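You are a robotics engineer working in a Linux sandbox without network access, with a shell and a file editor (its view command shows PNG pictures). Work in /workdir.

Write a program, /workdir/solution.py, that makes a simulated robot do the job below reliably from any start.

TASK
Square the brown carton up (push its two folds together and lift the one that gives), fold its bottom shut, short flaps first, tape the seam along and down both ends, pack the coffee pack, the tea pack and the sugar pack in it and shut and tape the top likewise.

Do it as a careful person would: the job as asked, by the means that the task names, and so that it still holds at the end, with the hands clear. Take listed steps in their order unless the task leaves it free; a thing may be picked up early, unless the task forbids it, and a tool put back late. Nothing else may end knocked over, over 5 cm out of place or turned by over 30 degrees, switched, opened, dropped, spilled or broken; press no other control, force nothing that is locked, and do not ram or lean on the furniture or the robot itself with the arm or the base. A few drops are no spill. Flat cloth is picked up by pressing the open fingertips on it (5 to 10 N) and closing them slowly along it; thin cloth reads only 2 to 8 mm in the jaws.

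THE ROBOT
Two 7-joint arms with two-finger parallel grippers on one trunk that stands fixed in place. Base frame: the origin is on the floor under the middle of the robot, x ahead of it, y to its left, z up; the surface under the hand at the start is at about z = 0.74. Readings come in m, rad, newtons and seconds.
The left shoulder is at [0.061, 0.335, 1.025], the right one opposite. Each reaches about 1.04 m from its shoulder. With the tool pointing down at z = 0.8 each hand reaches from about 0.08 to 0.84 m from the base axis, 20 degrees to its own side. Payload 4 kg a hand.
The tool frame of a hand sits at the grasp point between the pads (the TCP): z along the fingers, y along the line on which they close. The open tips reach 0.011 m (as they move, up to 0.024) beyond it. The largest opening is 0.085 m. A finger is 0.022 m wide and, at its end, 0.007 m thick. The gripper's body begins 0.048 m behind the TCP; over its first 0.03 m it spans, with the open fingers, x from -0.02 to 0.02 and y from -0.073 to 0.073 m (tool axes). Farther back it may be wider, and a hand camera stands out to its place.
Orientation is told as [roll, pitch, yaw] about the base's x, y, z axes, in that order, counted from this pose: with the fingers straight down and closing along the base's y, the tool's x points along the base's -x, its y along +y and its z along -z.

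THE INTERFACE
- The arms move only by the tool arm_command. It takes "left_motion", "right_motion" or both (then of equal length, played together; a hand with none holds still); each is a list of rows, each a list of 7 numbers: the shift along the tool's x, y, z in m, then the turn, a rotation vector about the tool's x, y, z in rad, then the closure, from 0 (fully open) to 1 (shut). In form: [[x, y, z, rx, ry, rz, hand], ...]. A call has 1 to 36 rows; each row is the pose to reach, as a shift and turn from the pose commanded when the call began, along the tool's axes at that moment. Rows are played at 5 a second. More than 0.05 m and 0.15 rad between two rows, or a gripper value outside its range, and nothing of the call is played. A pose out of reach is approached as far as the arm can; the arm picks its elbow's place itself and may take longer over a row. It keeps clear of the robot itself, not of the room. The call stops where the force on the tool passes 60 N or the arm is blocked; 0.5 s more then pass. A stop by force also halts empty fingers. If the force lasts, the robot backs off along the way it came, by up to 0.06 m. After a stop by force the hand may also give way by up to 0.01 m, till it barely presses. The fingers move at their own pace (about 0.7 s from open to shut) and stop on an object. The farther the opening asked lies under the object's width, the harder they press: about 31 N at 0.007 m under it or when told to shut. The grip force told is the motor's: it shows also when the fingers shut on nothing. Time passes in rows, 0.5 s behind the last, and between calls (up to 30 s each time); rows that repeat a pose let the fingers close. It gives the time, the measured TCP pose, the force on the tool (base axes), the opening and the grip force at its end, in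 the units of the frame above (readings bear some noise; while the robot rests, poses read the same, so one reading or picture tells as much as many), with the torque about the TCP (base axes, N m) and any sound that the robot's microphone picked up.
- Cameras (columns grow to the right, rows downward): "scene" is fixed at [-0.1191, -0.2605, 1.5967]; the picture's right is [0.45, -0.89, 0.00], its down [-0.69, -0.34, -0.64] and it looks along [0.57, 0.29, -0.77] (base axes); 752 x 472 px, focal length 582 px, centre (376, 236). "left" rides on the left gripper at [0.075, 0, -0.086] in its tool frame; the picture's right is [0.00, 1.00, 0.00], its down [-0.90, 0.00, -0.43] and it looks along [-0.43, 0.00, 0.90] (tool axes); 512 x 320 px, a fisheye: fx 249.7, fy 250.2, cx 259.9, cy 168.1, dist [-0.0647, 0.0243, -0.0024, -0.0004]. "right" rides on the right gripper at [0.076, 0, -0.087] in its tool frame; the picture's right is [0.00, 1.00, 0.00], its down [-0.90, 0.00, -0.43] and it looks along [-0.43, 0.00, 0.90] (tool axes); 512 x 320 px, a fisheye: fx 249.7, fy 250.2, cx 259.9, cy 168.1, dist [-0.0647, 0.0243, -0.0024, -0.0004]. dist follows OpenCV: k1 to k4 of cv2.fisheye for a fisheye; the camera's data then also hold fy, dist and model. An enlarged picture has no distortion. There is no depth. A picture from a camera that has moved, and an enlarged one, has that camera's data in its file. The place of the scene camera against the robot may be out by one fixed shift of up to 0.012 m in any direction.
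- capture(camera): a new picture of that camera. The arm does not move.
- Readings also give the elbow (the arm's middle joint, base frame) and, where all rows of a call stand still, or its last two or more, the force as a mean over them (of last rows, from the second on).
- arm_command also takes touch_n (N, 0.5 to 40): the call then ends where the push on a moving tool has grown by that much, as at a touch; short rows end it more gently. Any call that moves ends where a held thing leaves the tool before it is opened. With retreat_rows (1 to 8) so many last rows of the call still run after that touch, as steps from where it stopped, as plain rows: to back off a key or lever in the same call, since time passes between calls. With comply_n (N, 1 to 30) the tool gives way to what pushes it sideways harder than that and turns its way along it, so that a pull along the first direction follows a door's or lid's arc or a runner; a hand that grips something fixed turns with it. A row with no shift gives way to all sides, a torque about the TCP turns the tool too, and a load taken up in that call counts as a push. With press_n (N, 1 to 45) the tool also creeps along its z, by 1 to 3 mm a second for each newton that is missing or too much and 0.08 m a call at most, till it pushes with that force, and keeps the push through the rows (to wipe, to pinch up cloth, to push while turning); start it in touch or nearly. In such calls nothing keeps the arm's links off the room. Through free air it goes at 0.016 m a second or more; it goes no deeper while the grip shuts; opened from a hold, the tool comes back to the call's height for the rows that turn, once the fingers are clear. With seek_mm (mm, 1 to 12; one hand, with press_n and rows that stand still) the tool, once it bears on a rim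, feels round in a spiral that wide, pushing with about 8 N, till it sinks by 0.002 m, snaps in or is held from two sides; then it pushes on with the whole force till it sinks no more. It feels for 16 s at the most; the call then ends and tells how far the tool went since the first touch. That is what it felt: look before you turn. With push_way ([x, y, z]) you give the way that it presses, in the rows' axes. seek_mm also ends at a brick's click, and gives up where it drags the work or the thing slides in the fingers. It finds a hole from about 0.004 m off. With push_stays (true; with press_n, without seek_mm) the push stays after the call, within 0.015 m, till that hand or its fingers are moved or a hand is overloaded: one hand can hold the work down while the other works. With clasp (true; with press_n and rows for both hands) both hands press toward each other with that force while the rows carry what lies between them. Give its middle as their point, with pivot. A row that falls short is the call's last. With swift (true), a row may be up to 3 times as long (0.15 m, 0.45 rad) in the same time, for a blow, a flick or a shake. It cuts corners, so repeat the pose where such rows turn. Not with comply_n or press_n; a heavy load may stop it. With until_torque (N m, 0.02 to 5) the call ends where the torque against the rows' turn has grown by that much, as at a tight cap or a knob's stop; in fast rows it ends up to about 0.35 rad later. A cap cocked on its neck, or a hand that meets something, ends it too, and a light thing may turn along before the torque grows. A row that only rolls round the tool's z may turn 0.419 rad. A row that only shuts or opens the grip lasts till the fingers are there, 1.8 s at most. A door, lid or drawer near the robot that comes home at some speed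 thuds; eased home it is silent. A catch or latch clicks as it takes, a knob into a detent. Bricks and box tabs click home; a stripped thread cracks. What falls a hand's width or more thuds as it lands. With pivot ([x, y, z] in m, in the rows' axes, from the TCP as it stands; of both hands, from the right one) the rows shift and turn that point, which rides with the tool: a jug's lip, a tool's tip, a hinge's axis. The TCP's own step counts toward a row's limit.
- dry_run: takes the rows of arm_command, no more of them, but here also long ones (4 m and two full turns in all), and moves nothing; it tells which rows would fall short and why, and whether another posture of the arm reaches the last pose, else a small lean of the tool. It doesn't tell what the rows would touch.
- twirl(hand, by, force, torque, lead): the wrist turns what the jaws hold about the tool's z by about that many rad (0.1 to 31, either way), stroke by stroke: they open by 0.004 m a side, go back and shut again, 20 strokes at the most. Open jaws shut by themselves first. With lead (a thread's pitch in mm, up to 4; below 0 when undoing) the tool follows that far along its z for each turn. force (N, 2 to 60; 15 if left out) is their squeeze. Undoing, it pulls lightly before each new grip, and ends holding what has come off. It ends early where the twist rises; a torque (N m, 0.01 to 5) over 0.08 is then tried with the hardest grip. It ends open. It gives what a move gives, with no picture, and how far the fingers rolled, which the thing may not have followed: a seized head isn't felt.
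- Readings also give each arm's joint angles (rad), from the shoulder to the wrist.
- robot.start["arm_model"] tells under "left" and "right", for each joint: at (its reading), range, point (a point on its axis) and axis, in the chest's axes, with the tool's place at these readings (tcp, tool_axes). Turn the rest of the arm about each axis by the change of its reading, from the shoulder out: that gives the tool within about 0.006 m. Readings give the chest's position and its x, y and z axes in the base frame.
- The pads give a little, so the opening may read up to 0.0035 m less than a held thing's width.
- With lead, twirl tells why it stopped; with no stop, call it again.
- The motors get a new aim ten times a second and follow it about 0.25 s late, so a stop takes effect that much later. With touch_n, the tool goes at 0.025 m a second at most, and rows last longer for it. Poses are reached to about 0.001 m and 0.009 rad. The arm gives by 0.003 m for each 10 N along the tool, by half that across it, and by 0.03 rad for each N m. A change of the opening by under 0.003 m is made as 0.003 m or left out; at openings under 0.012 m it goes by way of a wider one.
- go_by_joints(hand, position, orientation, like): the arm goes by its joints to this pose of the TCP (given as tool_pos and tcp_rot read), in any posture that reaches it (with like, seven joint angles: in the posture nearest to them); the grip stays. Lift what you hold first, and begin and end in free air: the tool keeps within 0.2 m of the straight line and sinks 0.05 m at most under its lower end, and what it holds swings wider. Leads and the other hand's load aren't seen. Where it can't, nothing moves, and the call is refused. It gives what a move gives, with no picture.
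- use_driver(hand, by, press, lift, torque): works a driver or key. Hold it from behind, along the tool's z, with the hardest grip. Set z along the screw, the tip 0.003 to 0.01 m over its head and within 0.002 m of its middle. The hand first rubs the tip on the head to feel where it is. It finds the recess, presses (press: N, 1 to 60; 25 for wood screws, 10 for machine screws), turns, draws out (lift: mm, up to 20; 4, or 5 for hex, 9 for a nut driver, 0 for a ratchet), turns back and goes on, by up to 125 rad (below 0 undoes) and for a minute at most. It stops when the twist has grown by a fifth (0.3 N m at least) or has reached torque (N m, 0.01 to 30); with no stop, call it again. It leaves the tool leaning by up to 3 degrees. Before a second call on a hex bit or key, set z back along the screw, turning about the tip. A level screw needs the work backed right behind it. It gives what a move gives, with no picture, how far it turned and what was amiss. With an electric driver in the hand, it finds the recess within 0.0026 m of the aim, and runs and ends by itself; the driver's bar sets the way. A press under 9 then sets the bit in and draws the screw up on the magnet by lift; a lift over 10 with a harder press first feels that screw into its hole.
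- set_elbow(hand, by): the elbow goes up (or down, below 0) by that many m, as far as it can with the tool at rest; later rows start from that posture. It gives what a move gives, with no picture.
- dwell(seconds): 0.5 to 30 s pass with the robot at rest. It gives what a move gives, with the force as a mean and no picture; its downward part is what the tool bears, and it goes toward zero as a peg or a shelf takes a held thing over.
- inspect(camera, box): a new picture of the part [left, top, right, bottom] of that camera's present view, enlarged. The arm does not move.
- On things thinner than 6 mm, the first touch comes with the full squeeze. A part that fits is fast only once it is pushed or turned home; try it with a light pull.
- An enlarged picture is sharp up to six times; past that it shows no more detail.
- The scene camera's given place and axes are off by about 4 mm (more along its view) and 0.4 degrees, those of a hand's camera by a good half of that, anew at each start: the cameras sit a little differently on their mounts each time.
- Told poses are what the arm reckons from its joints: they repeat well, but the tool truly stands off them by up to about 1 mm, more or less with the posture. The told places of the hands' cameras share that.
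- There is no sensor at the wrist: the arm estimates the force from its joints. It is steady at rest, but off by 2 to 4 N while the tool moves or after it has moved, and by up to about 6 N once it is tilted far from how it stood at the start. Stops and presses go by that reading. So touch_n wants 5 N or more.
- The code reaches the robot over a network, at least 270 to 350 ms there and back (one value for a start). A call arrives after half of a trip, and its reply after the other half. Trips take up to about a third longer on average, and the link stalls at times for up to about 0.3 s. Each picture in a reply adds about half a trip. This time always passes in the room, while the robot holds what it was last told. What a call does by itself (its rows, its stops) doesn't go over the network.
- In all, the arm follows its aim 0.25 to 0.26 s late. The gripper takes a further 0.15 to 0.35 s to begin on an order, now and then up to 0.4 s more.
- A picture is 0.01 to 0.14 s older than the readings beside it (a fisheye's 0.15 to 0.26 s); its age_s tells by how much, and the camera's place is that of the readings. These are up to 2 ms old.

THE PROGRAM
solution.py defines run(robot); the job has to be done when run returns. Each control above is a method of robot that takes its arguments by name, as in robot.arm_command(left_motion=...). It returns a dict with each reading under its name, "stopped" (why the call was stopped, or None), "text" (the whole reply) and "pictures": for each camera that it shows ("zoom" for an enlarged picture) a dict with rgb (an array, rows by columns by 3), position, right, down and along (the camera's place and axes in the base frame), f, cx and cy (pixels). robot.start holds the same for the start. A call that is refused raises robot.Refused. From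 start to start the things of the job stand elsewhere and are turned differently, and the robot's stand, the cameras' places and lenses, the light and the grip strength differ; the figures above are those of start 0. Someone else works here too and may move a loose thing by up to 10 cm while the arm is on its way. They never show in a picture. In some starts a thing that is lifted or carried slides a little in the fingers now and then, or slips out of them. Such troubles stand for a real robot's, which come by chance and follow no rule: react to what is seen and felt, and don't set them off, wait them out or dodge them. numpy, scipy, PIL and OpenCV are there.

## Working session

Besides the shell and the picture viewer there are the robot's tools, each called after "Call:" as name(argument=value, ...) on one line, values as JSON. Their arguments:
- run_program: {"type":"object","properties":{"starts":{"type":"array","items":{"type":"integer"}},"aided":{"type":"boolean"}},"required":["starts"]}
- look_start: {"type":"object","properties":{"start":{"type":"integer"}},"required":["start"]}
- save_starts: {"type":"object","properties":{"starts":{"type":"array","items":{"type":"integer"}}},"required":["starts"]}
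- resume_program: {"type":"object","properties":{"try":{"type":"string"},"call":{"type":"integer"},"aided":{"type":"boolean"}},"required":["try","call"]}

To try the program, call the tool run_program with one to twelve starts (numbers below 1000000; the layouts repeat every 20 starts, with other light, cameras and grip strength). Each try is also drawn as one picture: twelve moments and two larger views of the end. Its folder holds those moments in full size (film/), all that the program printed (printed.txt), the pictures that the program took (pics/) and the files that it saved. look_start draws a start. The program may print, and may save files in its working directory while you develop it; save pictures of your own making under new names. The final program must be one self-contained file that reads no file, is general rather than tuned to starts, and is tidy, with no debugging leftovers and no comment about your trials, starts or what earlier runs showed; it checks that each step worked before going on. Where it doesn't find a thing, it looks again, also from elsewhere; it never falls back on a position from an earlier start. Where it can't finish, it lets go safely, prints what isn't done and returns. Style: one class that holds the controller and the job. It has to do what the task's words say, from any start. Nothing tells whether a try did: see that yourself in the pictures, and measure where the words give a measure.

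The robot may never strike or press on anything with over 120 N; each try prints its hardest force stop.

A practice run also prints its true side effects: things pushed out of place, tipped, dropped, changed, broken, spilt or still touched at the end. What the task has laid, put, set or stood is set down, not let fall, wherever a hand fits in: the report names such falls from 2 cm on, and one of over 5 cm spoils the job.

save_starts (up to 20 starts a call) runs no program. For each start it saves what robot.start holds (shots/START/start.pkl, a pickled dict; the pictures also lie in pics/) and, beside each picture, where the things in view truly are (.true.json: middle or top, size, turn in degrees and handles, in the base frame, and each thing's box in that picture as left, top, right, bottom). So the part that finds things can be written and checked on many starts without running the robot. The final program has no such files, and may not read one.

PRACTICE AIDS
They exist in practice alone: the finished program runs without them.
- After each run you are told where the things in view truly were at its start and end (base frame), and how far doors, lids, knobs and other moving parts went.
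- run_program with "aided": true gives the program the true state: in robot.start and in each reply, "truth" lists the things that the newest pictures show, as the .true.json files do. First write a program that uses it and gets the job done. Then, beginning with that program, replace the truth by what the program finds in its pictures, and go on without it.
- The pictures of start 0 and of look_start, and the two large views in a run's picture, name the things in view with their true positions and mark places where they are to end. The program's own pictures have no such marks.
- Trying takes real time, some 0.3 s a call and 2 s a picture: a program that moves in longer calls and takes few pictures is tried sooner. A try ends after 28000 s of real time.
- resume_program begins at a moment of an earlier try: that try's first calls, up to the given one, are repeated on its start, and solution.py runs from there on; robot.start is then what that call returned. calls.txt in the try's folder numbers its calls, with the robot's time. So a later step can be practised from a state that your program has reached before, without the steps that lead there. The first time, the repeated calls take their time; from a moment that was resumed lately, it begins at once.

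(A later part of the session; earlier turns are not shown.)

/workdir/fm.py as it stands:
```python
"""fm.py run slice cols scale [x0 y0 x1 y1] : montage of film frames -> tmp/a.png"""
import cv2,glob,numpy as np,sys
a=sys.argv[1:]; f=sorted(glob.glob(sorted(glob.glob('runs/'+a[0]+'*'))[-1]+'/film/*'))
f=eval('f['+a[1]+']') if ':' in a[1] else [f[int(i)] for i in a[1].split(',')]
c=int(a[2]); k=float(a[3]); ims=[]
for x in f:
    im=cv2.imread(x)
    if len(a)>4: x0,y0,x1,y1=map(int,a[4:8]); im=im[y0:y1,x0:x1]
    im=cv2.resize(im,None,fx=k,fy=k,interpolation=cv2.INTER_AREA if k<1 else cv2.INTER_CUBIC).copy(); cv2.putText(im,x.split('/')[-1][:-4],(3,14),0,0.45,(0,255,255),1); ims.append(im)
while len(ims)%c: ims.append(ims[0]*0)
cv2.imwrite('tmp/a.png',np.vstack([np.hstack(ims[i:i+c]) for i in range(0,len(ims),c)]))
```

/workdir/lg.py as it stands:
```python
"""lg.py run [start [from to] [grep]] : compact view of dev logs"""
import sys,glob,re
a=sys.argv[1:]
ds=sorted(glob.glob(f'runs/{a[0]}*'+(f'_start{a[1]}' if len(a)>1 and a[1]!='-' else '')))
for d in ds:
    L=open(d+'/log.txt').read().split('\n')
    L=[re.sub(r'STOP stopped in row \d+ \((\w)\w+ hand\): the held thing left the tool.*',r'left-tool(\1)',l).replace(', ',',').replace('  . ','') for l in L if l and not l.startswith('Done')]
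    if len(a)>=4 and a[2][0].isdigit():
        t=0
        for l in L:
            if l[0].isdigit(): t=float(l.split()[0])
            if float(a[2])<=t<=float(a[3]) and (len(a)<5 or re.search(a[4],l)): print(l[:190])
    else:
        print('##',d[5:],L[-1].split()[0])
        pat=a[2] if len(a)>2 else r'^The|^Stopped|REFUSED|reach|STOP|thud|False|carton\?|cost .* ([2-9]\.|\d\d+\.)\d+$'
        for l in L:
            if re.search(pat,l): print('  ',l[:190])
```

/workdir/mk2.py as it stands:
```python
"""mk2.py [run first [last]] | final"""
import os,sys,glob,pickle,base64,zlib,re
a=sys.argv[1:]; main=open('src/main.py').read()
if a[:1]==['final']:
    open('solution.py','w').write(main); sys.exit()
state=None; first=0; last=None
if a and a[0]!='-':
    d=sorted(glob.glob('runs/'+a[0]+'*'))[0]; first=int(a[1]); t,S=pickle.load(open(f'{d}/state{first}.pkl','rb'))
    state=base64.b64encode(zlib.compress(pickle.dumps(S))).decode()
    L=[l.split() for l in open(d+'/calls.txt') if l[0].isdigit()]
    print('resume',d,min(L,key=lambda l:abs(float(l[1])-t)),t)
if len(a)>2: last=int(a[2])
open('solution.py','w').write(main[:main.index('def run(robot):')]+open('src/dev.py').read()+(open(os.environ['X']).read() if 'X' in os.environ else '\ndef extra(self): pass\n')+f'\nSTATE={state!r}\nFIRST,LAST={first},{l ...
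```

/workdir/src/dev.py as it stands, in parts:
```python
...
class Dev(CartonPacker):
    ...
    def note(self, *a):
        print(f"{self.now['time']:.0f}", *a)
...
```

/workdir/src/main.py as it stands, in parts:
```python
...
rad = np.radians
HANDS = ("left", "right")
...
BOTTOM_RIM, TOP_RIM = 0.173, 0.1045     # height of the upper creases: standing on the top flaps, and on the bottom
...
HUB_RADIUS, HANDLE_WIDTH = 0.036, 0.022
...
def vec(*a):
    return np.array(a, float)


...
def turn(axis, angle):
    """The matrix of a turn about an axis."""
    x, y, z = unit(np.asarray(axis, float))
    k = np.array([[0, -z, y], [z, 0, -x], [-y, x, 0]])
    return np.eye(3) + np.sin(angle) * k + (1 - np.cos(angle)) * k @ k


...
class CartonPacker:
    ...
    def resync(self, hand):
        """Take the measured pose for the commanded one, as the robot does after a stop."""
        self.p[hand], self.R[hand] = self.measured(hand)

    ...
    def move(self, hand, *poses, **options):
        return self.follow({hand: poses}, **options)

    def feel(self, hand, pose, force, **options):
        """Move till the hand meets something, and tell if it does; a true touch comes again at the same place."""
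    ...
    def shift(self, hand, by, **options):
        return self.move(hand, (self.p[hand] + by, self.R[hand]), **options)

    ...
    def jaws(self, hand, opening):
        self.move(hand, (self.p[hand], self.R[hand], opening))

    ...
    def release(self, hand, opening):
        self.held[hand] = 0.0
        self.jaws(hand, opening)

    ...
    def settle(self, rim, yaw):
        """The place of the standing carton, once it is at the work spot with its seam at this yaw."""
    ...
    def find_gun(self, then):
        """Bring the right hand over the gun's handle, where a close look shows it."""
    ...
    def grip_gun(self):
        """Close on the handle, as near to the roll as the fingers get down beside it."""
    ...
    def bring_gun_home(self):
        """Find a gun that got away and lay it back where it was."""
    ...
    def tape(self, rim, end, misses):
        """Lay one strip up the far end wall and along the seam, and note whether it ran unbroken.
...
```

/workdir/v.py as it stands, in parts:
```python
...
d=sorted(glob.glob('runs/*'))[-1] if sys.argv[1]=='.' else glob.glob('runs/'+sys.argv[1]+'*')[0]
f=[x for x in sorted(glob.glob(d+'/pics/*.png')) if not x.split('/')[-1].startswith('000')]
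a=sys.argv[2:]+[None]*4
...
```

Call:
resume_program(try="070_start213", call=159, aided=true)

```text
start 213: the program ran to its end; ended at 499 s after 20 calls; force stops 0; side effects: none; picture: runs/074_start213/film.png
truly, at the start (base frame, m): brown carton middle [0.538, -0.103, 0.742], turned -110.0 degrees; coffee pack middle [0.442, 0.057, 0.76], turned -172.0 degrees; brown carton inside top [0.496, -0.088, 0.813], turned -110.0 degrees; tea pack middle [0.487, 0.193, 0.759], turned 65.0 degrees; sugar pack middle [0.678, 0.146, 0.756], turned -170.0 degrees; brown carton back top flap middle [0.571, -0.264, 0.751], turned to 0.0 degrees (shut 90.0, open 0.0); red tape gun middle [0.498, -0.446, 0.769], turned 19.0 degrees; brown carton back wall middle [0.49, -0.235, 0.751], turned to 178.0 degrees (shut 90.0, open 0.0); brown carton back bottom flap middle [0.409, -0.205, 0.751], turned to 0.0 degrees (shut 90.0, open 0.0); brown carton front top flap middle [0.619, -0.133, 0.742], turned to 0.0 degrees (shut 90.0, open 0.0); brown carton left top flap middle [0.626, -0.103, 0.748], turned to 0.0 degrees (shut 90.0, open 0.0); brown carton left wall middle [0.548, -0.075, 0.748], turned to 2.0 degrees (shut 90.0, open 0.0); brown carton front bottom flap middle [0.457, -0.074, 0.742], turned to 0.0 degrees (shut 90.0, open 0.0); carton leaflet middle [0.819, -0.144, 0.873], turned -92.0 degrees; brown carton left bottom flap middle [0.471, -0.047, 0.748], turned to 0.0 degrees (shut 90.0, open 0.0); serving board middle [0.53, 0.415, 0.748], turned -90.0 degrees
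truly, at the end (base frame, m): brown carton middle [0.45, -0.147, 0.861], turned 1.0 degrees; coffee pack middle [0.602, 0.226, 0.76], turned -180.0 degrees; brown carton inside top [0.449, -0.076, 0.906], turned 1.0 degrees; tea pack middle [0.487, 0.193, 0.759], turned 65.0 degrees; sugar pack middle [0.678, 0.146, 0.756], turned -170.0 degrees; brown carton back bottom flap middle [0.452, -0.039, 0.912], turned to 90.3 degrees (shut 90.0, open 0.0); brown carton back wall middle [0.452, -0.004, 0.861], turned to 91.9 degrees (shut 90.0, open 0.0); brown carton left bottom flap middle [0.385, -0.078, 0.908], turned to 90.0 degrees (shut 90.0, open 0.0); brown carton right bottom flap middle [0.517, -0.073, 0.908], turned to 90.0 degrees (shut 90.0, open 0.0); brown carton front bottom flap middle [0.45, -0.112, 0.912], turned to 90.3 degrees (shut 90.0, open 0.0); brown carton left wall middle [0.349, -0.078, 0.861], turned to 88.1 degrees (shut 90.0, open 0.0); red tape gun middle [0.499, -0.453, 0.769], turned 20.0 degrees; brown carton right wall middle [0.553, -0.073, 0.861], turned to 88.1 degrees (shut 90.0, open 0.0); brown carton back top flap middle [0.452, -0.004, 0.775], turned to 0.1 degrees (shut 90.0, open 0.0); brown carton left top flap middle [0.349, -0.078, 0.779], turned to 0.0 degrees (shut 90.0, open 0.0); brown carton right top flap middle [0.553, -0.073, 0.779], turned to -0.0 degrees (shut 90.0, open 0.0)
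truly, parts that move: brown carton back top flap turns from 90 (shut) to 0 (open) degrees: 0 at the start, -0.2 to 0.9 on the way, 0.1 at the end; brown carton back wall turns from 90 (shut) to 0 (open) degrees: 178 at the start, 91.9 to 178 on the way, 91.9 at the end; brown carton back bottom flap turns from 90 (shut) to 0 (open) degrees: 0 at the start, 0 to 90.3 on the way, 90.3 at the end; brown carton front top flap turns from 90 (shut) to 0 (open) degrees: 0 at the start, 0 to 1.2 on the way, 1.2 at the end; brown carton left top flap turns from 90 (shut) to 0 (open) degrees: 0 at the start, 0 to 0 on the way, 0 at the end; brown carton left wall turns from 90 (shut) to 0 (open) degrees: 2 at the start, 2 to 88.1 on the way, 88.1 at the end; brown carton front bottom flap turns from 90 (shut) to 0 (open) degrees: 0 at the start, 0 to 90.4 on the way, 90.3 at the end; brown carton left bottom flap turns from 90 (shut) to 0 (open) degrees: 0 at the start, 0 to 90 on the way, 90 at the end
all done
```

```bash
cd /workdir && python3 lg.py 074 213 425 530 | cut -c1-170; cat > tmp/x_nose.py <<'EOF'

def extra(self):
    for h in HANDS: self.resync(h)
    self.bring_gun_home()
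    self.settle(BOTTOM_RIM, 0)
EOF
X=tmp/x_nose.py python3 mk2.py 072_start213 4 4
```

```text
455 tape l[0.3929,-0.08,0.9342] F[-0.7,-0.1,12.1] w0.0624 r[0.6122,-0.0741,1.0277] F[-2.2,0.0,-3.1] w0.022
455 hub [ 72.  -24.9 -27. ] T [ 0.5  -0.28 -0.07] grip 21.4
456 begin_strip l[0.3928,-0.0811,0.9329] F[0.2,2.0,18.4] w0.064
459 begin_strip r[0.582,-0.0798,1.0487] F[3.8,0.4,-4.4] w0.0236 ! heard: rip
464 begin_strip r[0.5743,-0.0786,1.1024] F[-1.5,0.4,-2.9] w0.022 ! heard: rip,rip,rip
468 roll_to r[0.5126,-0.0796,1.1001] F[-0.8,0.8,5.9] w0.022 ! heard: rip,rip
470 finish_strip l[0.3912,-0.0323,0.9777] F[-2.7,0.7,0.5] w0.06 ! left-tool(l)
472 finish_strip l[0.3921,0.1391,1.0546] F[-1.2,-0.2,1.0] w0.06
477 roll_to r[0.3957,-0.0809,1.0997] F[-0.5,1.4,6.9] w0.022 ! heard: rip,rip,rip,rip
479 finish_strip r[0.4069,-0.083,1.1771] F[-1.2,0.1,-3.2] w0.022 ! heard: snap
483 finish_strip r[0.4703,-0.411,0.9473] F[-1.9,1.7,-3.8] w0.022
483 hub [ 73.2 -24.3 -27.5] T [ 0.33 -0.3  -0.04] grip 21.5
490 swing_home r[0.4745,-0.48,0.7741] F[0.8,0.1,-1.2] w0.022
490 hub [ 72.7 -25.1 -26.3] T [ 0.16  0.07 -0.07] grip 22.0
492 feel r[0.4745,-0.4809,0.7704] F[0.7,0.5,1.0] w0.022 ! touch
494 feel r[0.4743,-0.4809,0.7703] F[1.7,0.2,-0.9] w0.022 ! touch
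497 lay_gun_down r[0.4697,-0.4784,0.9411] F[1.0,0.6,0.0] w0.0496
497 find gun True [0.534,-0.431,0.355] [1.0,0.16] err [2.9,1.6] 0.3
resume runs/072_start213 ['143', '415.6', 's', 'arm_command'] 415.6
```

Call:
resume_program(try="070_start213", call=166, aided=true)

```text
start 213: the program ran to its end; ended at 554 s after 37 calls; force stops 0; side effects: none; picture: runs/075_start213/film.png
truly, at the start (base frame, m): brown carton middle [0.538, -0.103, 0.742], turned -110.0 degrees; coffee pack middle [0.442, 0.057, 0.76], turned -172.0 degrees; brown carton inside top [0.496, -0.088, 0.813], turned -110.0 degrees; tea pack middle [0.487, 0.193, 0.759], turned 65.0 degrees; sugar pack middle [0.678, 0.146, 0.756], turned -170.0 degrees; brown carton back top flap middle [0.571, -0.264, 0.751], turned to 0.0 degrees (shut 90.0, open 0.0); red tape gun middle [0.498, -0.446, 0.769], turned 19.0 degrees; brown carton back wall middle [0.49, -0.235, 0.751], turned to 178.0 degrees (shut 90.0, open 0.0); brown carton back bottom flap middle [0.409, -0.205, 0.751], turned to 0.0 degrees (shut 90.0, open 0.0); brown carton front top flap middle [0.619, -0.133, 0.742], turned to 0.0 degrees (shut 90.0, open 0.0); brown carton left top flap middle [0.626, -0.103, 0.748], turned to 0.0 degrees (shut 90.0, open 0.0); brown carton left wall middle [0.548, -0.075, 0.748], turned to 2.0 degrees (shut 90.0, open 0.0); brown carton front bottom flap middle [0.457, -0.074, 0.742], turned to 0.0 degrees (shut 90.0, open 0.0); carton leaflet middle [0.819, -0.144, 0.873], turned -92.0 degrees; brown carton left bottom flap middle [0.471, -0.047, 0.748], turned to 0.0 degrees (shut 90.0, open 0.0); serving board middle [0.53, 0.415, 0.748], turned -90.0 degrees
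truly, at the end (base frame, m): brown carton middle [0.45, -0.146, 0.861], turned 1.0 degrees; coffee pack middle [0.602, 0.226, 0.76], turned -180.0 degrees; brown carton inside top [0.448, -0.074, 0.906], turned 1.0 degrees; tea pack middle [0.487, 0.193, 0.759], turned 65.0 degrees; sugar pack middle [0.678, 0.146, 0.756], turned -170.0 degrees; brown carton back bottom flap middle [0.452, -0.031, 0.934], turned to 52.9 degrees (shut 90.0, open 0.0); brown carton front bottom flap middle [0.449, -0.118, 0.934], turned to 52.3 degrees (shut 90.0, open 0.0); brown carton back wall middle [0.451, -0.002, 0.861], turned to 92.0 degrees (shut 90.0, open 0.0); brown carton right bottom flap middle [0.517, -0.071, 0.909], turned to 89.6 degrees (shut 90.0, open 0.0); brown carton left bottom flap middle [0.385, -0.077, 0.909], turned to 88.4 degrees (shut 90.0, open 0.0); brown carton right wall middle [0.553, -0.072, 0.861], turned to 88.0 degrees (shut 90.0, open 0.0); brown carton left wall middle [0.349, -0.077, 0.861], turned to 88.0 degrees (shut 90.0, open 0.0); brown carton back top flap middle [0.451, -0.003, 0.775], turned to 0.9 degrees (shut 90.0, open 0.0); brown carton front top flap middle [0.45, -0.146, 0.775], turned to 0.5 degrees (shut 90.0, open 0.0); red tape gun middle [0.498, -0.452, 0.769], turned 20.0 degrees; brown carton right top flap middle [0.553, -0.072, 0.779], turned to -0.0 degrees (shut 90.0, open 0.0)
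truly, parts that move: brown carton back top flap turns from 90 (shut) to 0 (open) degrees: 0 at the start, 0 to 0.9 on the way, 0.9 at the end; brown carton back wall turns from 90 (shut) to 0 (open) degrees: 178 at the start, 92 to 178 on the way, 92 at the end; brown carton back bottom flap turns from 90 (shut) to 0 (open) degrees: 0 at the start, 0 to 90 on the way, 52.9 at the end; brown carton front top flap turns from 90 (shut) to 0 (open) degrees: 0 at the start, 0 to 0.5 on the way, 0.5 at the end; brown carton left top flap turns from 90 (shut) to 0 (open) degrees: 0 at the start, 0 to 0 on the way, 0 at the end; brown carton left wall turns from 90 (shut) to 0 (open) degrees: 2 at the start, 2 to 88 on the way, 88 at the end; brown carton front bottom flap turns from 90 (shut) to 0 (open) degrees: 0 at the start, 0 to 89.4 on the way, 52.3 at the end; brown carton left bottom flap turns from 90 (shut) to 0 (open) degrees: 0 at the start, 0 to 89.7 on the way, 88.4 at the end
all done
```

```bash
cd /workdir && cat > tmp/x_far.py <<'EOF'

def extra(self):
    for h in HANDS: self.resync(h)
    real, count = self.gun_slid, [0]
    def staged():
        count[0] += 1
        if count[0] == 2:      # behind the carton: stand the gun on its nose and take it again by its tail
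            p, R = self.p["right"], self.R["right"]
            self.move("right", (p - 0.08 * Z, R), speed=0.1)
            self.feel("right", (p - 0.13 * Z, R), 6)
            self.held["right"] = 0
            self.jaws("right", 0.027)
            self.move("right", (self.p["right"] + 0.095 * Z, R), speed=0.15)
            self.jaws("right", 0.01); self.held["right"] = HANDLE_WIDTH
            self.move("right", (p, R), speed=0.1)
            self.note("STAGED")
        return real()
    self.gun_slid = staged
    try: self.tape(BOTTOM_RIM, 0, 0)
    except Slipped: self.bring_gun_home()
    del self.gun_slid
    # stand the gun on its roll and nose beside the carton
    swing = self.swing(); self.find_gun(swing); self.grip_gun(); self.move("right", *swing, speed=0.12, spin=0.5)
    p, R = swing[-1]; R2 = R @ turn(Z, rad(38))
    p = p + vec(-0.05, 0.06, 0)
    self.move("right", (p, R), (p, R2), speed=0.1)
    self.feel("right", (p - 0.09 * Z, R2), 6)
    self.release("right", 0.05); self.shift("right", -0.09 * R2[:, 2], speed=0.05)
    self.note("STAGED 2")
    self.bring_gun_home()
    self.settle(BOTTOM_RIM, 0)
EOF
X=tmp/x_far.py python3 mk2.py 072_start213 4 4
```

```text
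resume runs/072_start213 ['143', '415.6', 's', 'arm_command'] 415.6
```

Call:
resume_program(try="072_start213", call=143, aided=true)

```text
start 213: the program ran to its end; ended at 941 s after 209 calls; force stops 0; side effects: none; picture: runs/076_start213/film.png
truly, at the start (base frame, m): brown carton middle [0.538, -0.103, 0.742], turned -110.0 degrees; coffee pack middle [0.442, 0.057, 0.76], turned -172.0 degrees; brown carton inside top [0.496, -0.088, 0.813], turned -110.0 degrees; tea pack middle [0.487, 0.193, 0.759], turned 65.0 degrees; sugar pack middle [0.678, 0.146, 0.756], turned -170.0 degrees; brown carton back top flap middle [0.571, -0.264, 0.751], turned to 0.0 degrees (shut 90.0, open 0.0); red tape gun middle [0.498, -0.446, 0.769], turned 19.0 degrees; brown carton back wall middle [0.49, -0.235, 0.751], turned to 178.0 degrees (shut 90.0, open 0.0); brown carton back bottom flap middle [0.409, -0.205, 0.751], turned to 0.0 degrees (shut 90.0, open 0.0); brown carton front top flap middle [0.619, -0.133, 0.742], turned to 0.0 degrees (shut 90.0, open 0.0); brown carton left top flap middle [0.626, -0.103, 0.748], turned to 0.0 degrees (shut 90.0, open 0.0); brown carton left wall middle [0.548, -0.075, 0.748], turned to 2.0 degrees (shut 90.0, open 0.0); brown carton front bottom flap middle [0.457, -0.074, 0.742], turned to 0.0 degrees (shut 90.0, open 0.0); carton leaflet middle [0.819, -0.144, 0.873], turned -92.0 degrees; brown carton left bottom flap middle [0.471, -0.047, 0.748], turned to 0.0 degrees (shut 90.0, open 0.0); serving board middle [0.53, 0.415, 0.748], turned -90.0 degrees
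truly, at the end (base frame, m): brown carton middle [0.45, -0.153, 0.861], turned 2.0 degrees; coffee pack middle [0.602, 0.225, 0.76], turned -180.0 degrees; brown carton inside top [0.448, -0.081, 0.906], turned 2.0 degrees; tea pack middle [0.487, 0.193, 0.759], turned 65.0 degrees; sugar pack middle [0.678, 0.146, 0.756], turned -170.0 degrees; brown carton front bottom flap middle [0.449, -0.125, 0.934], turned to 51.6 degrees (shut 90.0, open 0.0); brown carton back bottom flap middle [0.453, -0.037, 0.934], turned to 52.9 degrees (shut 90.0, open 0.0); brown carton back wall middle [0.452, -0.009, 0.861], turned to 92.7 degrees (shut 90.0, open 0.0); brown carton left bottom flap middle [0.385, -0.084, 0.909], turned to 88.8 degrees (shut 90.0, open 0.0); brown carton right bottom flap middle [0.517, -0.077, 0.909], turned to 89.2 degrees (shut 90.0, open 0.0); brown carton left wall middle [0.349, -0.084, 0.861], turned to 87.3 degrees (shut 90.0, open 0.0); brown carton front top flap middle [0.45, -0.152, 0.775], turned to 1.4 degrees (shut 90.0, open 0.0); brown carton back top flap middle [0.452, -0.009, 0.775], turned to 0.2 degrees (shut 90.0, open 0.0); red tape gun middle [0.496, -0.452, 0.769], turned 20.0 degrees; brown carton left top flap middle [0.349, -0.084, 0.779], turned to 0.0 degrees (shut 90.0, open 0.0)
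truly, parts that move: brown carton back top flap turns from 90 (shut) to 0 (open) degrees: 0 at the start, -0.2 to 0.6 on the way, 0.2 at the end; brown carton back wall turns from 90 (shut) to 0 (open) degrees: 178 at the start, 45 to 178 on the way, 92.7 at the end; brown carton back bottom flap turns from 90 (shut) to 0 (open) degrees: 0 at the start, 0 to 90.3 on the way, 52.9 at the end; brown carton front top flap turns from 90 (shut) to 0 (open) degrees: 0 at the start, 0 to 1.5 on the way, 1.4 at the end; brown carton left top flap turns from 90 (shut) to 0 (open) degrees: 0 at the start, 0 to 0 on the way, 0 at the end; brown carton left wall turns from 90 (shut) to 0 (open) degrees: 2 at the start, 2 to 135 on the way, 87.3 at the end; brown carton front bottom flap turns from 90 (shut) to 0 (open) degrees: 0 at the start, 0 to 90.3 on the way, 51.6 at the end; brown carton left bottom flap turns from 90 (shut) to 0 (open) degrees: 0 at the start, 0 to 148.8 on the way, 88.8 at the end
all done
```

```bash
cd /workdir && python3 lg.py 076 213 455 900 | cut -c1-170; python3 fm.py 076 : 4 0.45
```

```text
458 tape r[0.4692,-0.4095,0.9497] F[-1.4,0.7,-3.3] w0.022
458 hub [ 72.2 -25.  -26.8] T [ 0.2  -0.06  0.06] grip 21.9
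464 tape r[0.6128,-0.0758,1.0297] F[-1.3,0.6,-3.5] w0.022
465 tape l[0.3925,-0.086,0.9342] F[-3.0,-0.5,11.0] w0.0624 r[0.6121,-0.0754,1.0299] F[-1.9,0.3,-3.8] w0.022
467 staged r[0.612,-0.0757,0.95] F[-1.4,0.0,-3.0] w0.022
469 feel r[0.6125,-0.0761,0.9254] F[-1.3,0.9,-2.6] w0.022 ! touch
470 feel r[0.6129,-0.0763,0.9252] F[-0.8,1.7,-3.2] w0.022 ! touch
473 staged r[0.6125,-0.076,1.0206] F[0.1,1.2,1.0] w0.0268
476 staged r[0.6108,-0.0764,1.0302] F[-1.7,0.9,-3.0] w0.022
476 STAGED
476 hub [ 54.6   1.  -27.7] T [ 0.51 -0.19  0.01] grip 21.7
478 back_out r[0.612,-0.0767,1.057] F[-0.8,1.7,-3.4] w0.022
478 hub [ 55.8   1.5 -28.8] T [ 0.2  -0.27 -0.04] grip 21.7
481 back_out r[0.6156,-0.2061,1.0575] F[-0.3,1.7,-4.1] w0.022
481 hub [ 55.8   1.  -28.8] T [ 0.14 -0.36  0.07] grip 21.7
484 swing_home r[0.4691,-0.4103,1.0572] F[-1.3,1.2,-3.5] w0.022
487 feel r[0.4698,-0.4092,1.0232] F[-1.6,1.5,-3.3] w0.022 ! touch
488 feel r[0.4698,-0.4092,1.0231] F[-1.7,1.4,-3.1] w0.022 ! touch
496 swing_home r[0.3846,-0.5114,0.7764] F[0.7,0.4,-1.8] w0.022
496 hub [ 55.1   0.5 -28.2] T [-0.09 -0.15  0.06] grip 21.7
498 feel r[0.3842,-0.5114,0.7656] F[1.3,0.7,0.6] w0.022 ! touch
499 feel r[0.3845,-0.5117,0.7657] F[0.8,-0.4,2.0] w0.022 ! touch
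503 lay_gun_down r[0.3851,-0.5101,0.9389] F[1.1,-0.2,-0.7] w0.0504
503 find gun(up) False [0.529,-0.43,0.353] [0.34,0.15] 
506 look_closely r[0.4022,-0.5578,1.0081] F[0.7,1.5,1.3] w0.0504
508 look_closely r[0.3678,-0.4632,1.0079] F[2.4,-0.2,-0.3] w0.0504
510 look_closely r[0.3856,-0.5106,0.939] F[1.8,0.6,0.0] w0.0504
510 find gun(up) False [0.529,-0.43,0.353] [0.34,0.25] 
538 find gun True [0.53,-0.435,0.367] [0.84,0.22,0.17] err [-2.4,-6.1] 1.0
553 find gun True [0.536,-0.429,0.348] [1.0,0.24] err [3.9,0.0] -0.0
560 find gun True [0.536,-0.43,0.344] [1.0,0.19] err [3.8,-0.7] -0.3
562 grip_gun r[0.4787,-0.479,0.8692] F[0.8,-0.1,0.6] w0.0504
563 grip_gun r[0.479,-0.4784,0.8244] F[1.2,-0.1,0.7] w0.0504
565 grip_gun r[0.4793,-0.4785,0.8138] F[0.5,-0.5,0.3] w0.0504 ! touch
566 grip_gun r[0.4749,-0.4791,0.825] F[1.1,0.2,-0.1] w0.0504
569 grip_gun r[0.4756,-0.4798,0.7696] F[1.6,-0.7,0.4] w0.0504
570 grip True 0.022 -0.0
570 hub [ 73.  -25.1 -29.9] T [ 0.37 -0.29 -0.06] grip 22.3
578 extra r[0.4708,-0.4093,0.95] F[-2.2,0.7,-3.0] w0.022
581 extra r[0.4215,-0.3482,0.9494] F[-2.7,0.4,-2.3] w0.022
585 feel r[0.4207,-0.3486,0.8663] F[-2.0,1.5,-2.7] w0.022 ! touch
587 feel r[0.4203,-0.35,0.8655] F[-1.5,1.3,-2.2] w0.022 ! touch
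588 feel r[0.4204,-0.3494,0.8654] F[-1.5,2.1,-2.5] w0.022 ! touch
592 extra r[0.4206,-0.4391,0.8653] F[-2.2,2.1,0.3] w0.0496
592 STAGED 2
641 cost right lay_gun_over [-1.1  0.1 -1.1  1.7  0.1  1.2  3.1] 1.23
669 lay_gun_over r[0.4595,-0.3544,0.9024] F[0.8,-0.1,-0.3] w0.0704
681 lay_gun_over r[0.534,-0.5084,0.8696] F[-0.9,-0.1,-1.8] w0.034
686 lay_gun_over r[0.5131,-0.5829,0.9331] F[-0.3,2.3,1.5] w0.0496
718 find gun(up) False [0.536,-0.43,0.344] [0.65,0.33,0.28,0.28] 
747 lay_gun_over r[0.5443,-0.5674,0.7598] F[1.6,0.2,0.6] w0.0704
756 lay_gun_over r[0.515,-0.4419,0.7843] F[1.4,0.2,-3.0] w0.022
760 lay_gun_over r[0.5338,-0.4604,0.8819] F[1.7,0.6,0.3] w0.0496
791 find gun(up) True [0.439,-0.343,2.372] [0.86,0.44,0.3,0.17] err [37.9,30.4] -0.1
813 find gun(up) True [0.435,-0.335,2.378] [0.88,0.5,0.26,0.17] err [33.2,38.0] 0.2
815 grip_gun r[0.5292,-0.4623,0.8678] F[0.8,-0.2,0.2] w0.0504
816 grip_gun r[0.5292,-0.4622,0.8227] F[0.5,0.0,0.2] w0.0504
819 grip_gun r[0.5289,-0.4618,0.7681] F[0.0,0.6,1.7] w0.0504
821 grip True 0.022 0.0
821 hub [ 45.9  -0.5 -18.6] T [-0.1   0.15  0.  ] grip 22.0
831 turn_gun_over r[0.4502,-0.4102,1.0699] F[0.3,0.0,-3.7] w0.022
835 turn_gun_over r[0.4498,-0.4095,1.07] F[1.0,0.5,-2.3] w0.022
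839 turn_gun_over r[0.4498,-0.3404,1.04] F[0.7,1.8,-1.7] w0.022
842 feel r[0.4496,-0.34,1.0102] F[0.0,0.7,-3.5] w0.022 ! touch
843 feel r[0.45,-0.3402,1.0088] F[0.1,0.4,-1.6] w0.022 ! touch
844 feel r[0.4503,-0.3405,1.0073] F[0.0,0.7,-2.5] w0.022 ! touch
846 feel r[0.4499,-0.3405,1.007] F[-0.7,0.8,-1.6] w0.022 ! touch
852 turn_gun_over r[0.4503,-0.5479,0.8107] F[1.2,1.7,0.3] w0.022
855 turn_gun_over r[0.4501,-0.5528,0.7816] F[1.7,-0.8,1.5] w0.022 ! touch
858 turn_gun_over r[0.4498,-0.5511,0.8812] F[1.0,0.4,-0.1] w0.0496
879 find gun True [0.422,-0.395,1.588] [0.92,0.19,0.18] err [-0.6,-7.2] -0.0
899 find gun True [0.422,-0.384,1.587] [1.0,0.22] err [-0.6,3.6] -0.1
```

View /workdir/tmp/a.png

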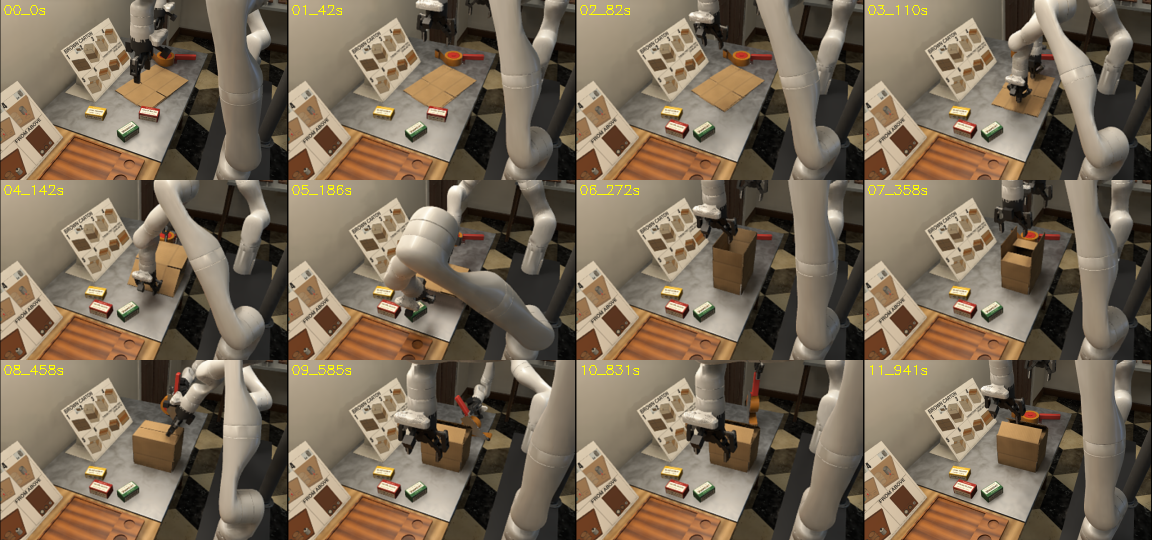

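```bash
cd /workdir; cat > endv.py <<'EOF'
"""endv.py RUN : for each start the last two looks at the carton (both end walls) and the last film frame"""
import sys,glob,cv2,numpy as np
rows=[]
for d in sorted(glob.glob('runs/'+sys.argv[1]+'_start*')):
    if len(sys.argv)>2 and d.split('start')[1] not in sys.argv[2:]: continue
    f=sorted(glob.glob(d+'/pics/*.png'),key=lambda x:int(x.split('/')[-1].split('_')[0]))[-2:]
    ims=[cv2.resize(cv2.imread(x)[90:290,176:346],(170,200)) for x in f]
    im=cv2.imread(sorted(glob.glob(d+'/film/*'))[-1]); ims.append(cv2.resize(im,(300,200),interpolation=cv2.INTER_AREA))
    r=np.hstack(ims); cv2.putText(r,d.split('start')[1],(3,14),0,0.5,(0,255,255),2); rows.append(r)
if len(rows)%2: rows.append(rows[0]*0)
cv2.imwrite('tmp/a.png',np.vstack([np.hstack(rows[i:i+2]) for i in range(0,len(rows),2)]))
EOF
python3 endv.py 070 212 214 216 217 218 219 220 221 222 223
```

```text
(no output)
```

View /workdir/tmp/a.png

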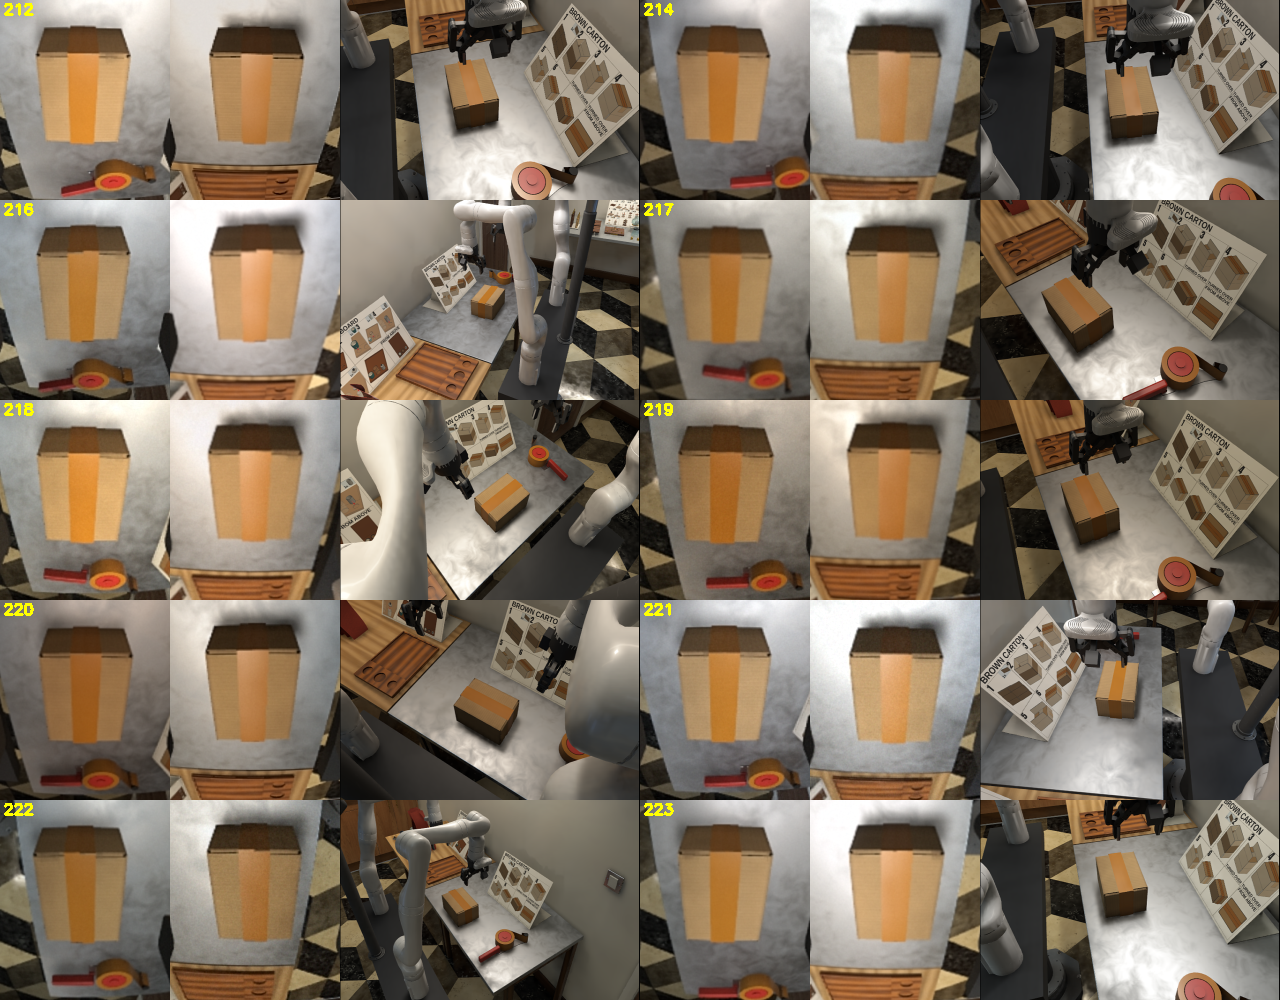

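```bash
cd /workdir && cp src/main.py tmp/main_077.py && python3 mk2.py
```

```text
(no output)
```

Call:
run_program(starts=[215,344,345,346,347,348,349,350,351,353,355,358], aided=true)

```text
start 215: the program ran to its end; ended at 1652 s after 575 calls; force stops 0; side effects: none; picture: runs/077_start215/film.png
truly, at the start (base frame, m): brown carton middle [0.444, -0.155, 0.742], turned -100.0 degrees; coffee pack middle [0.368, 0.005, 0.76], turned 171.0 degrees; brown carton inside top [0.4, -0.147, 0.813], turned -100.0 degrees; tea pack middle [0.556, 0.065, 0.759], turned -80.0 degrees; sugar pack middle [0.346, 0.099, 0.756], turned 10.0 degrees; brown carton back top flap middle [0.505, -0.307, 0.751], turned to 0.0 degrees (shut 90.0, open 0.0); brown carton back wall middle [0.42, -0.292, 0.751], turned to 178.0 degrees (shut 90.0, open 0.0); brown carton back bottom flap middle [0.335, -0.278, 0.751], turned to 0.0 degrees (shut 90.0, open 0.0); brown carton front top flap middle [0.529, -0.169, 0.742], turned to 0.0 degrees (shut 90.0, open 0.0); carton leaflet middle [0.752, -0.384, 0.873], turned -89.0 degrees; serving board middle [0.48, 0.315, 0.748], turned -90.0 degrees; brown carton left top flap middle [0.53, -0.139, 0.748], turned to 0.0 degrees (shut 90.0, open 0.0); brown carton left wall middle [0.449, -0.125, 0.748], turned to 2.0 degrees (shut 90.0, open 0.0); brown carton front bottom flap middle [0.359, -0.14, 0.742], turned to 0.0 degrees (shut 90.0, open 0.0); red tape gun middle [0.466, -0.589, 0.769], turned 12.0 degrees; brown carton left bottom flap middle [0.368, -0.111, 0.748], turned to 0.0 degrees (shut 90.0, open 0.0)
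truly, at the end (base frame, m): brown carton middle [0.516, -0.149, 0.792], turned -92.0 degrees; brown carton right top flap middle [0.442, -0.215, 0.839], turned to 89.9 degrees (shut 90.0, open 0.0); brown carton left top flap middle [0.447, -0.082, 0.839], turned to 89.9 degrees (shut 90.0, open 0.0); brown carton right wall middle [0.441, -0.25, 0.792], turned to 89.0 degrees (shut 90.0, open 0.0); brown carton left wall middle [0.447, -0.047, 0.792], turned to 89.0 degrees (shut 90.0, open 0.0); brown carton front top flap middle [0.48, -0.148, 0.843], turned to 90.2 degrees (shut 90.0, open 0.0); brown carton back top flap middle [0.408, -0.149, 0.843], turned to 90.2 degrees (shut 90.0, open 0.0); brown carton back wall middle [0.372, -0.148, 0.792], turned to 91.0 degrees (shut 90.0, open 0.0); red tape gun middle [0.469, -0.59, 0.769], turned 12.0 degrees; carton leaflet middle [0.752, -0.384, 0.873], turned -89.0 degrees; serving board middle [0.48, 0.315, 0.748], turned -90.0 degrees
truly, parts that move: brown carton back top flap turns from 90 (shut) to 0 (open) degrees: 0 at the start, -0.3 to 91.2 on the way, 90.2 at the end; brown carton back wall turns from 90 (shut) to 0 (open) degrees: 178 at the start, 45 to 178 on the way, 91 at the end; brown carton back bottom flap turns from 90 (shut) to 0 (open) degrees: 0 at the start, 0 to 90.4 on the way, 90 at the end; brown carton front top flap turns from 90 (shut) to 0 (open) degrees: 0 at the start, -0.8 to 90.3 on the way, 90.2 at the end; brown carton left top flap turns from 90 (shut) to 0 (open) degrees: 0 at the start, 0 to 105.5 on the way, 89.9 at the end; brown carton left wall turns from 90 (shut) to 0 (open) degrees: 2 at the start, 2 to 135 on the way, 89 at the end; brown carton front bottom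 flap turns from 90 (shut) to 0 (open) degrees: 0 at the start, 0 to 90.3 on the way, 90 at the end; brown carton left bottom flap turns from 90 (shut) to 0 (open) degrees: 0 at the start, 0 to 147.8 on the way, 89.7 at the end
all done

start 344: the program ran to its end; ended at 1643 s after 564 calls; force stops 0; side effects: none; picture: runs/077_start344/film.png
truly, at the start (base frame, m): brown carton middle [0.477, -0.167, 0.742], turned -113.0 degrees; coffee pack middle [0.404, 0.047, 0.76], turned 16.0 degrees; brown carton inside top [0.436, -0.15, 0.813], turned -113.0 degrees; tea pack middle [0.351, 0.186, 0.759], turned 96.0 degrees; sugar pack middle [0.51, 0.113, 0.756], turned -91.0 degrees; brown carton back wall middle [0.423, -0.296, 0.751], turned to 178.0 degrees (shut 90.0, open 0.0); brown carton back top flap middle [0.502, -0.329, 0.751], turned to 0.0 degrees (shut 90.0, open 0.0); brown carton right wall middle [0.411, -0.324, 0.744], turned to 2.0 degrees (shut 90.0, open 0.0); brown carton right top flap middle [0.487, -0.356, 0.744], turned to -0.0 degrees (shut 90.0, open 0.0); brown carton back bottom flap middle [0.343, -0.262, 0.751], turned to 0.0 degrees (shut 90.0, open 0.0); brown carton front top flap middle [0.557, -0.201, 0.742], turned to 0.0 degrees (shut 90.0, open 0.0); brown carton left wall middle [0.489, -0.139, 0.748], turned to 2.0 degrees (shut 90.0, open 0.0); brown carton left top flap middle [0.565, -0.171, 0.748], turned to 0.0 degrees (shut 90.0, open 0.0); brown carton right bottom flap middle [0.335, -0.291, 0.744], turned to -0.0 degrees (shut 90.0, open 0.0); brown carton left bottom flap middle [0.413, -0.107, 0.748], turned to 0.0 degrees (shut 90.0, open 0.0); brown carton front bottom flap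 middle [0.398, -0.133, 0.742], turned to 0.0 degrees (shut 90.0, open 0.0)
truly, at the end (base frame, m): brown carton middle [0.521, -0.13, 0.792], turned -91.0 degrees; brown carton left top flap middle [0.45, -0.063, 0.839], turned to 89.9 degrees (shut 90.0, open 0.0); brown carton right top flap middle [0.448, -0.195, 0.839], turned to 89.9 degrees (shut 90.0, open 0.0); brown carton left wall middle [0.451, -0.027, 0.792], turned to 89.8 degrees (shut 90.0, open 0.0); brown carton right wall middle [0.448, -0.231, 0.792], turned to 89.8 degrees (shut 90.0, open 0.0); brown carton back top flap middle [0.413, -0.128, 0.843], turned to 90.2 degrees (shut 90.0, open 0.0); brown carton front top flap middle [0.486, -0.129, 0.843], turned to 90.2 degrees (shut 90.0, open 0.0); brown carton back wall middle [0.378, -0.128, 0.792], turned to 90.2 degrees (shut 90.0, open 0.0); red tape gun middle [0.494, -0.505, 0.769], turned 16.0 degrees
truly, parts that move: brown carton back wall turns from 90 (shut) to 0 (open) degrees: 178 at the start, 46.1 to 178 on the way, 90.2 at the end; brown carton back top flap turns from 90 (shut) to 0 (open) degrees: 0 at the start, -0.6 to 91.4 on the way, 90.2 at the end; brown carton right wall turns from 90 (shut) to 0 (open) degrees: 2 at the start, 2 to 133.9 on the way, 89.8 at the end; brown carton right top flap turns from 90 (shut) to 0 (open) degrees: -0 at the start, -0 to 105.8 on the way, 89.9 at the end; brown carton back bottom flap turns from 90 (shut) to 0 (open) degrees: 0 at the start, 0 to 90.3 on the way, 90 at the end; brown carton front top flap turns from 90 (shut) to 0 (open) degrees: 0 at the start, -1.2 to 90.3 on the way, 90.2 at the end; brown carton left wall turns from 90 (shut) to 0 (open) degrees: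 2 at the start, 2 to 133.9 on the way, 89.8 at the end; brown carton left top flap turns from 90 (shut) to 0 (open) degrees: 0 at the start, 0 to 105.2 on the way, 89.9 at the end
all done

start 345: the program ran to its end; ended at 1594 s after 577 calls; force stops 0; side effects: none; picture: runs/077_start345/film.png
truly, at the start (base frame, m): brown carton middle [0.446, -0.055, 0.742], turned -76.0 degrees; coffee pack middle [0.324, 0.219, 0.76], turned 125.0 degrees; brown carton inside top [0.403, -0.066, 0.813], turned -76.0 degrees; tea pack middle [0.453, 0.132, 0.759], turned -40.0 degrees; sugar pack middle [0.668, 0.156, 0.756], turned 117.0 degrees; brown carton back bottom flap middle [0.396, -0.212, 0.751], turned to 0.0 degrees (shut 90.0, open 0.0); brown carton back wall middle [0.48, -0.191, 0.751], turned to 178.0 degrees (shut 90.0, open 0.0); brown carton back top flap middle [0.564, -0.17, 0.751], turned to 0.0 degrees (shut 90.0, open 0.0); brown carton front bottom flap middle [0.362, -0.077, 0.742], turned to 0.0 degrees (shut 90.0, open 0.0); brown carton left bottom flap middle [0.359, -0.046, 0.748], turned to 0.0 degrees (shut 90.0, open 0.0); brown carton left wall middle [0.438, -0.026, 0.748], turned to 2.0 degrees (shut 90.0, open 0.0); brown carton front top flap middle [0.53, -0.034, 0.742], turned to 0.0 degrees (shut 90.0, open 0.0); brown carton left top flap middle [0.518, -0.006, 0.748], turned to 0.0 degrees (shut 90.0, open 0.0); serving board middle [0.48, 0.465, 0.748], turned -90.0 degrees; red tape gun middle [0.457, -0.407, 0.769], turned 0.0 degrees; carton leaflet middle [0.766, -0.149, 0.873], turned -92.0 degrees
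truly, at the end (base frame, m): brown carton middle [0.522, -0.05, 0.792], turned -91.0 degrees; brown carton left top flap middle [0.452, 0.016, 0.839], turned to 89.9 degrees (shut 90.0, open 0.0); brown carton right top flap middle [0.448, -0.117, 0.839], turned to 89.9 degrees (shut 90.0, open 0.0); brown carton left wall middle [0.451, 0.051, 0.792], turned to 88.7 degrees (shut 90.0, open 0.0); brown carton right wall middle [0.448, -0.152, 0.792], turned to 88.7 degrees (shut 90.0, open 0.0); brown carton back top flap middle [0.414, -0.052, 0.843], turned to 90.2 degrees (shut 90.0, open 0.0); brown carton front top flap middle [0.486, -0.049, 0.843], turned to 90.2 degrees (shut 90.0, open 0.0); red tape gun middle [0.462, -0.413, 0.769], turned 1.0 degrees; brown carton back wall middle [0.378, -0.051, 0.792], turned to 91.3 degrees (shut 90.0, open 0.0); carton leaflet middle [0.766, -0.149, 0.873], turned -92.0 degrees
truly, parts that move: brown carton back bottom flap turns from 90 (shut) to 0 (open) degrees: 0 at the start, 0 to 90.3 on the way, 90 at the end; brown carton back wall turns from 90 (shut) to 0 (open) degrees: 178 at the start, 45 to 178 on the way, 91.3 at the end; brown carton back top flap turns from 90 (shut) to 0 (open) degrees: 0 at the start, -0.6 to 91.1 on the way, 90.2 at the end; brown carton front bottom flap turns from 90 (shut) to 0 (open) degrees: 0 at the start, 0 to 90.3 on the way, 90 at the end; brown carton left bottom flap turns from 90 (shut) to 0 (open) degrees: 0 at the start, 0 to 149.6 on the way, 89.7 at the end; brown carton left wall turns from 90 (shut) to 0 (open) degrees: 2 at the start, 2 to 135 on the way, 88.7 at the end; brown carton front top flap turns from 90 (shut) to 0 (open) degrees: 0 at the start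, -0.4 to 90.3 on the way, 90.2 at the end; brown carton left top flap turns from 90 (shut) to 0 (open) degrees: 0 at the start, 0 to 105.2 on the way, 89.9 at the end
all done

start 346: the program ran to its end; ended at 1798 s after 665 calls; force stops 0; side effects: none; picture: runs/077_start346/film.png
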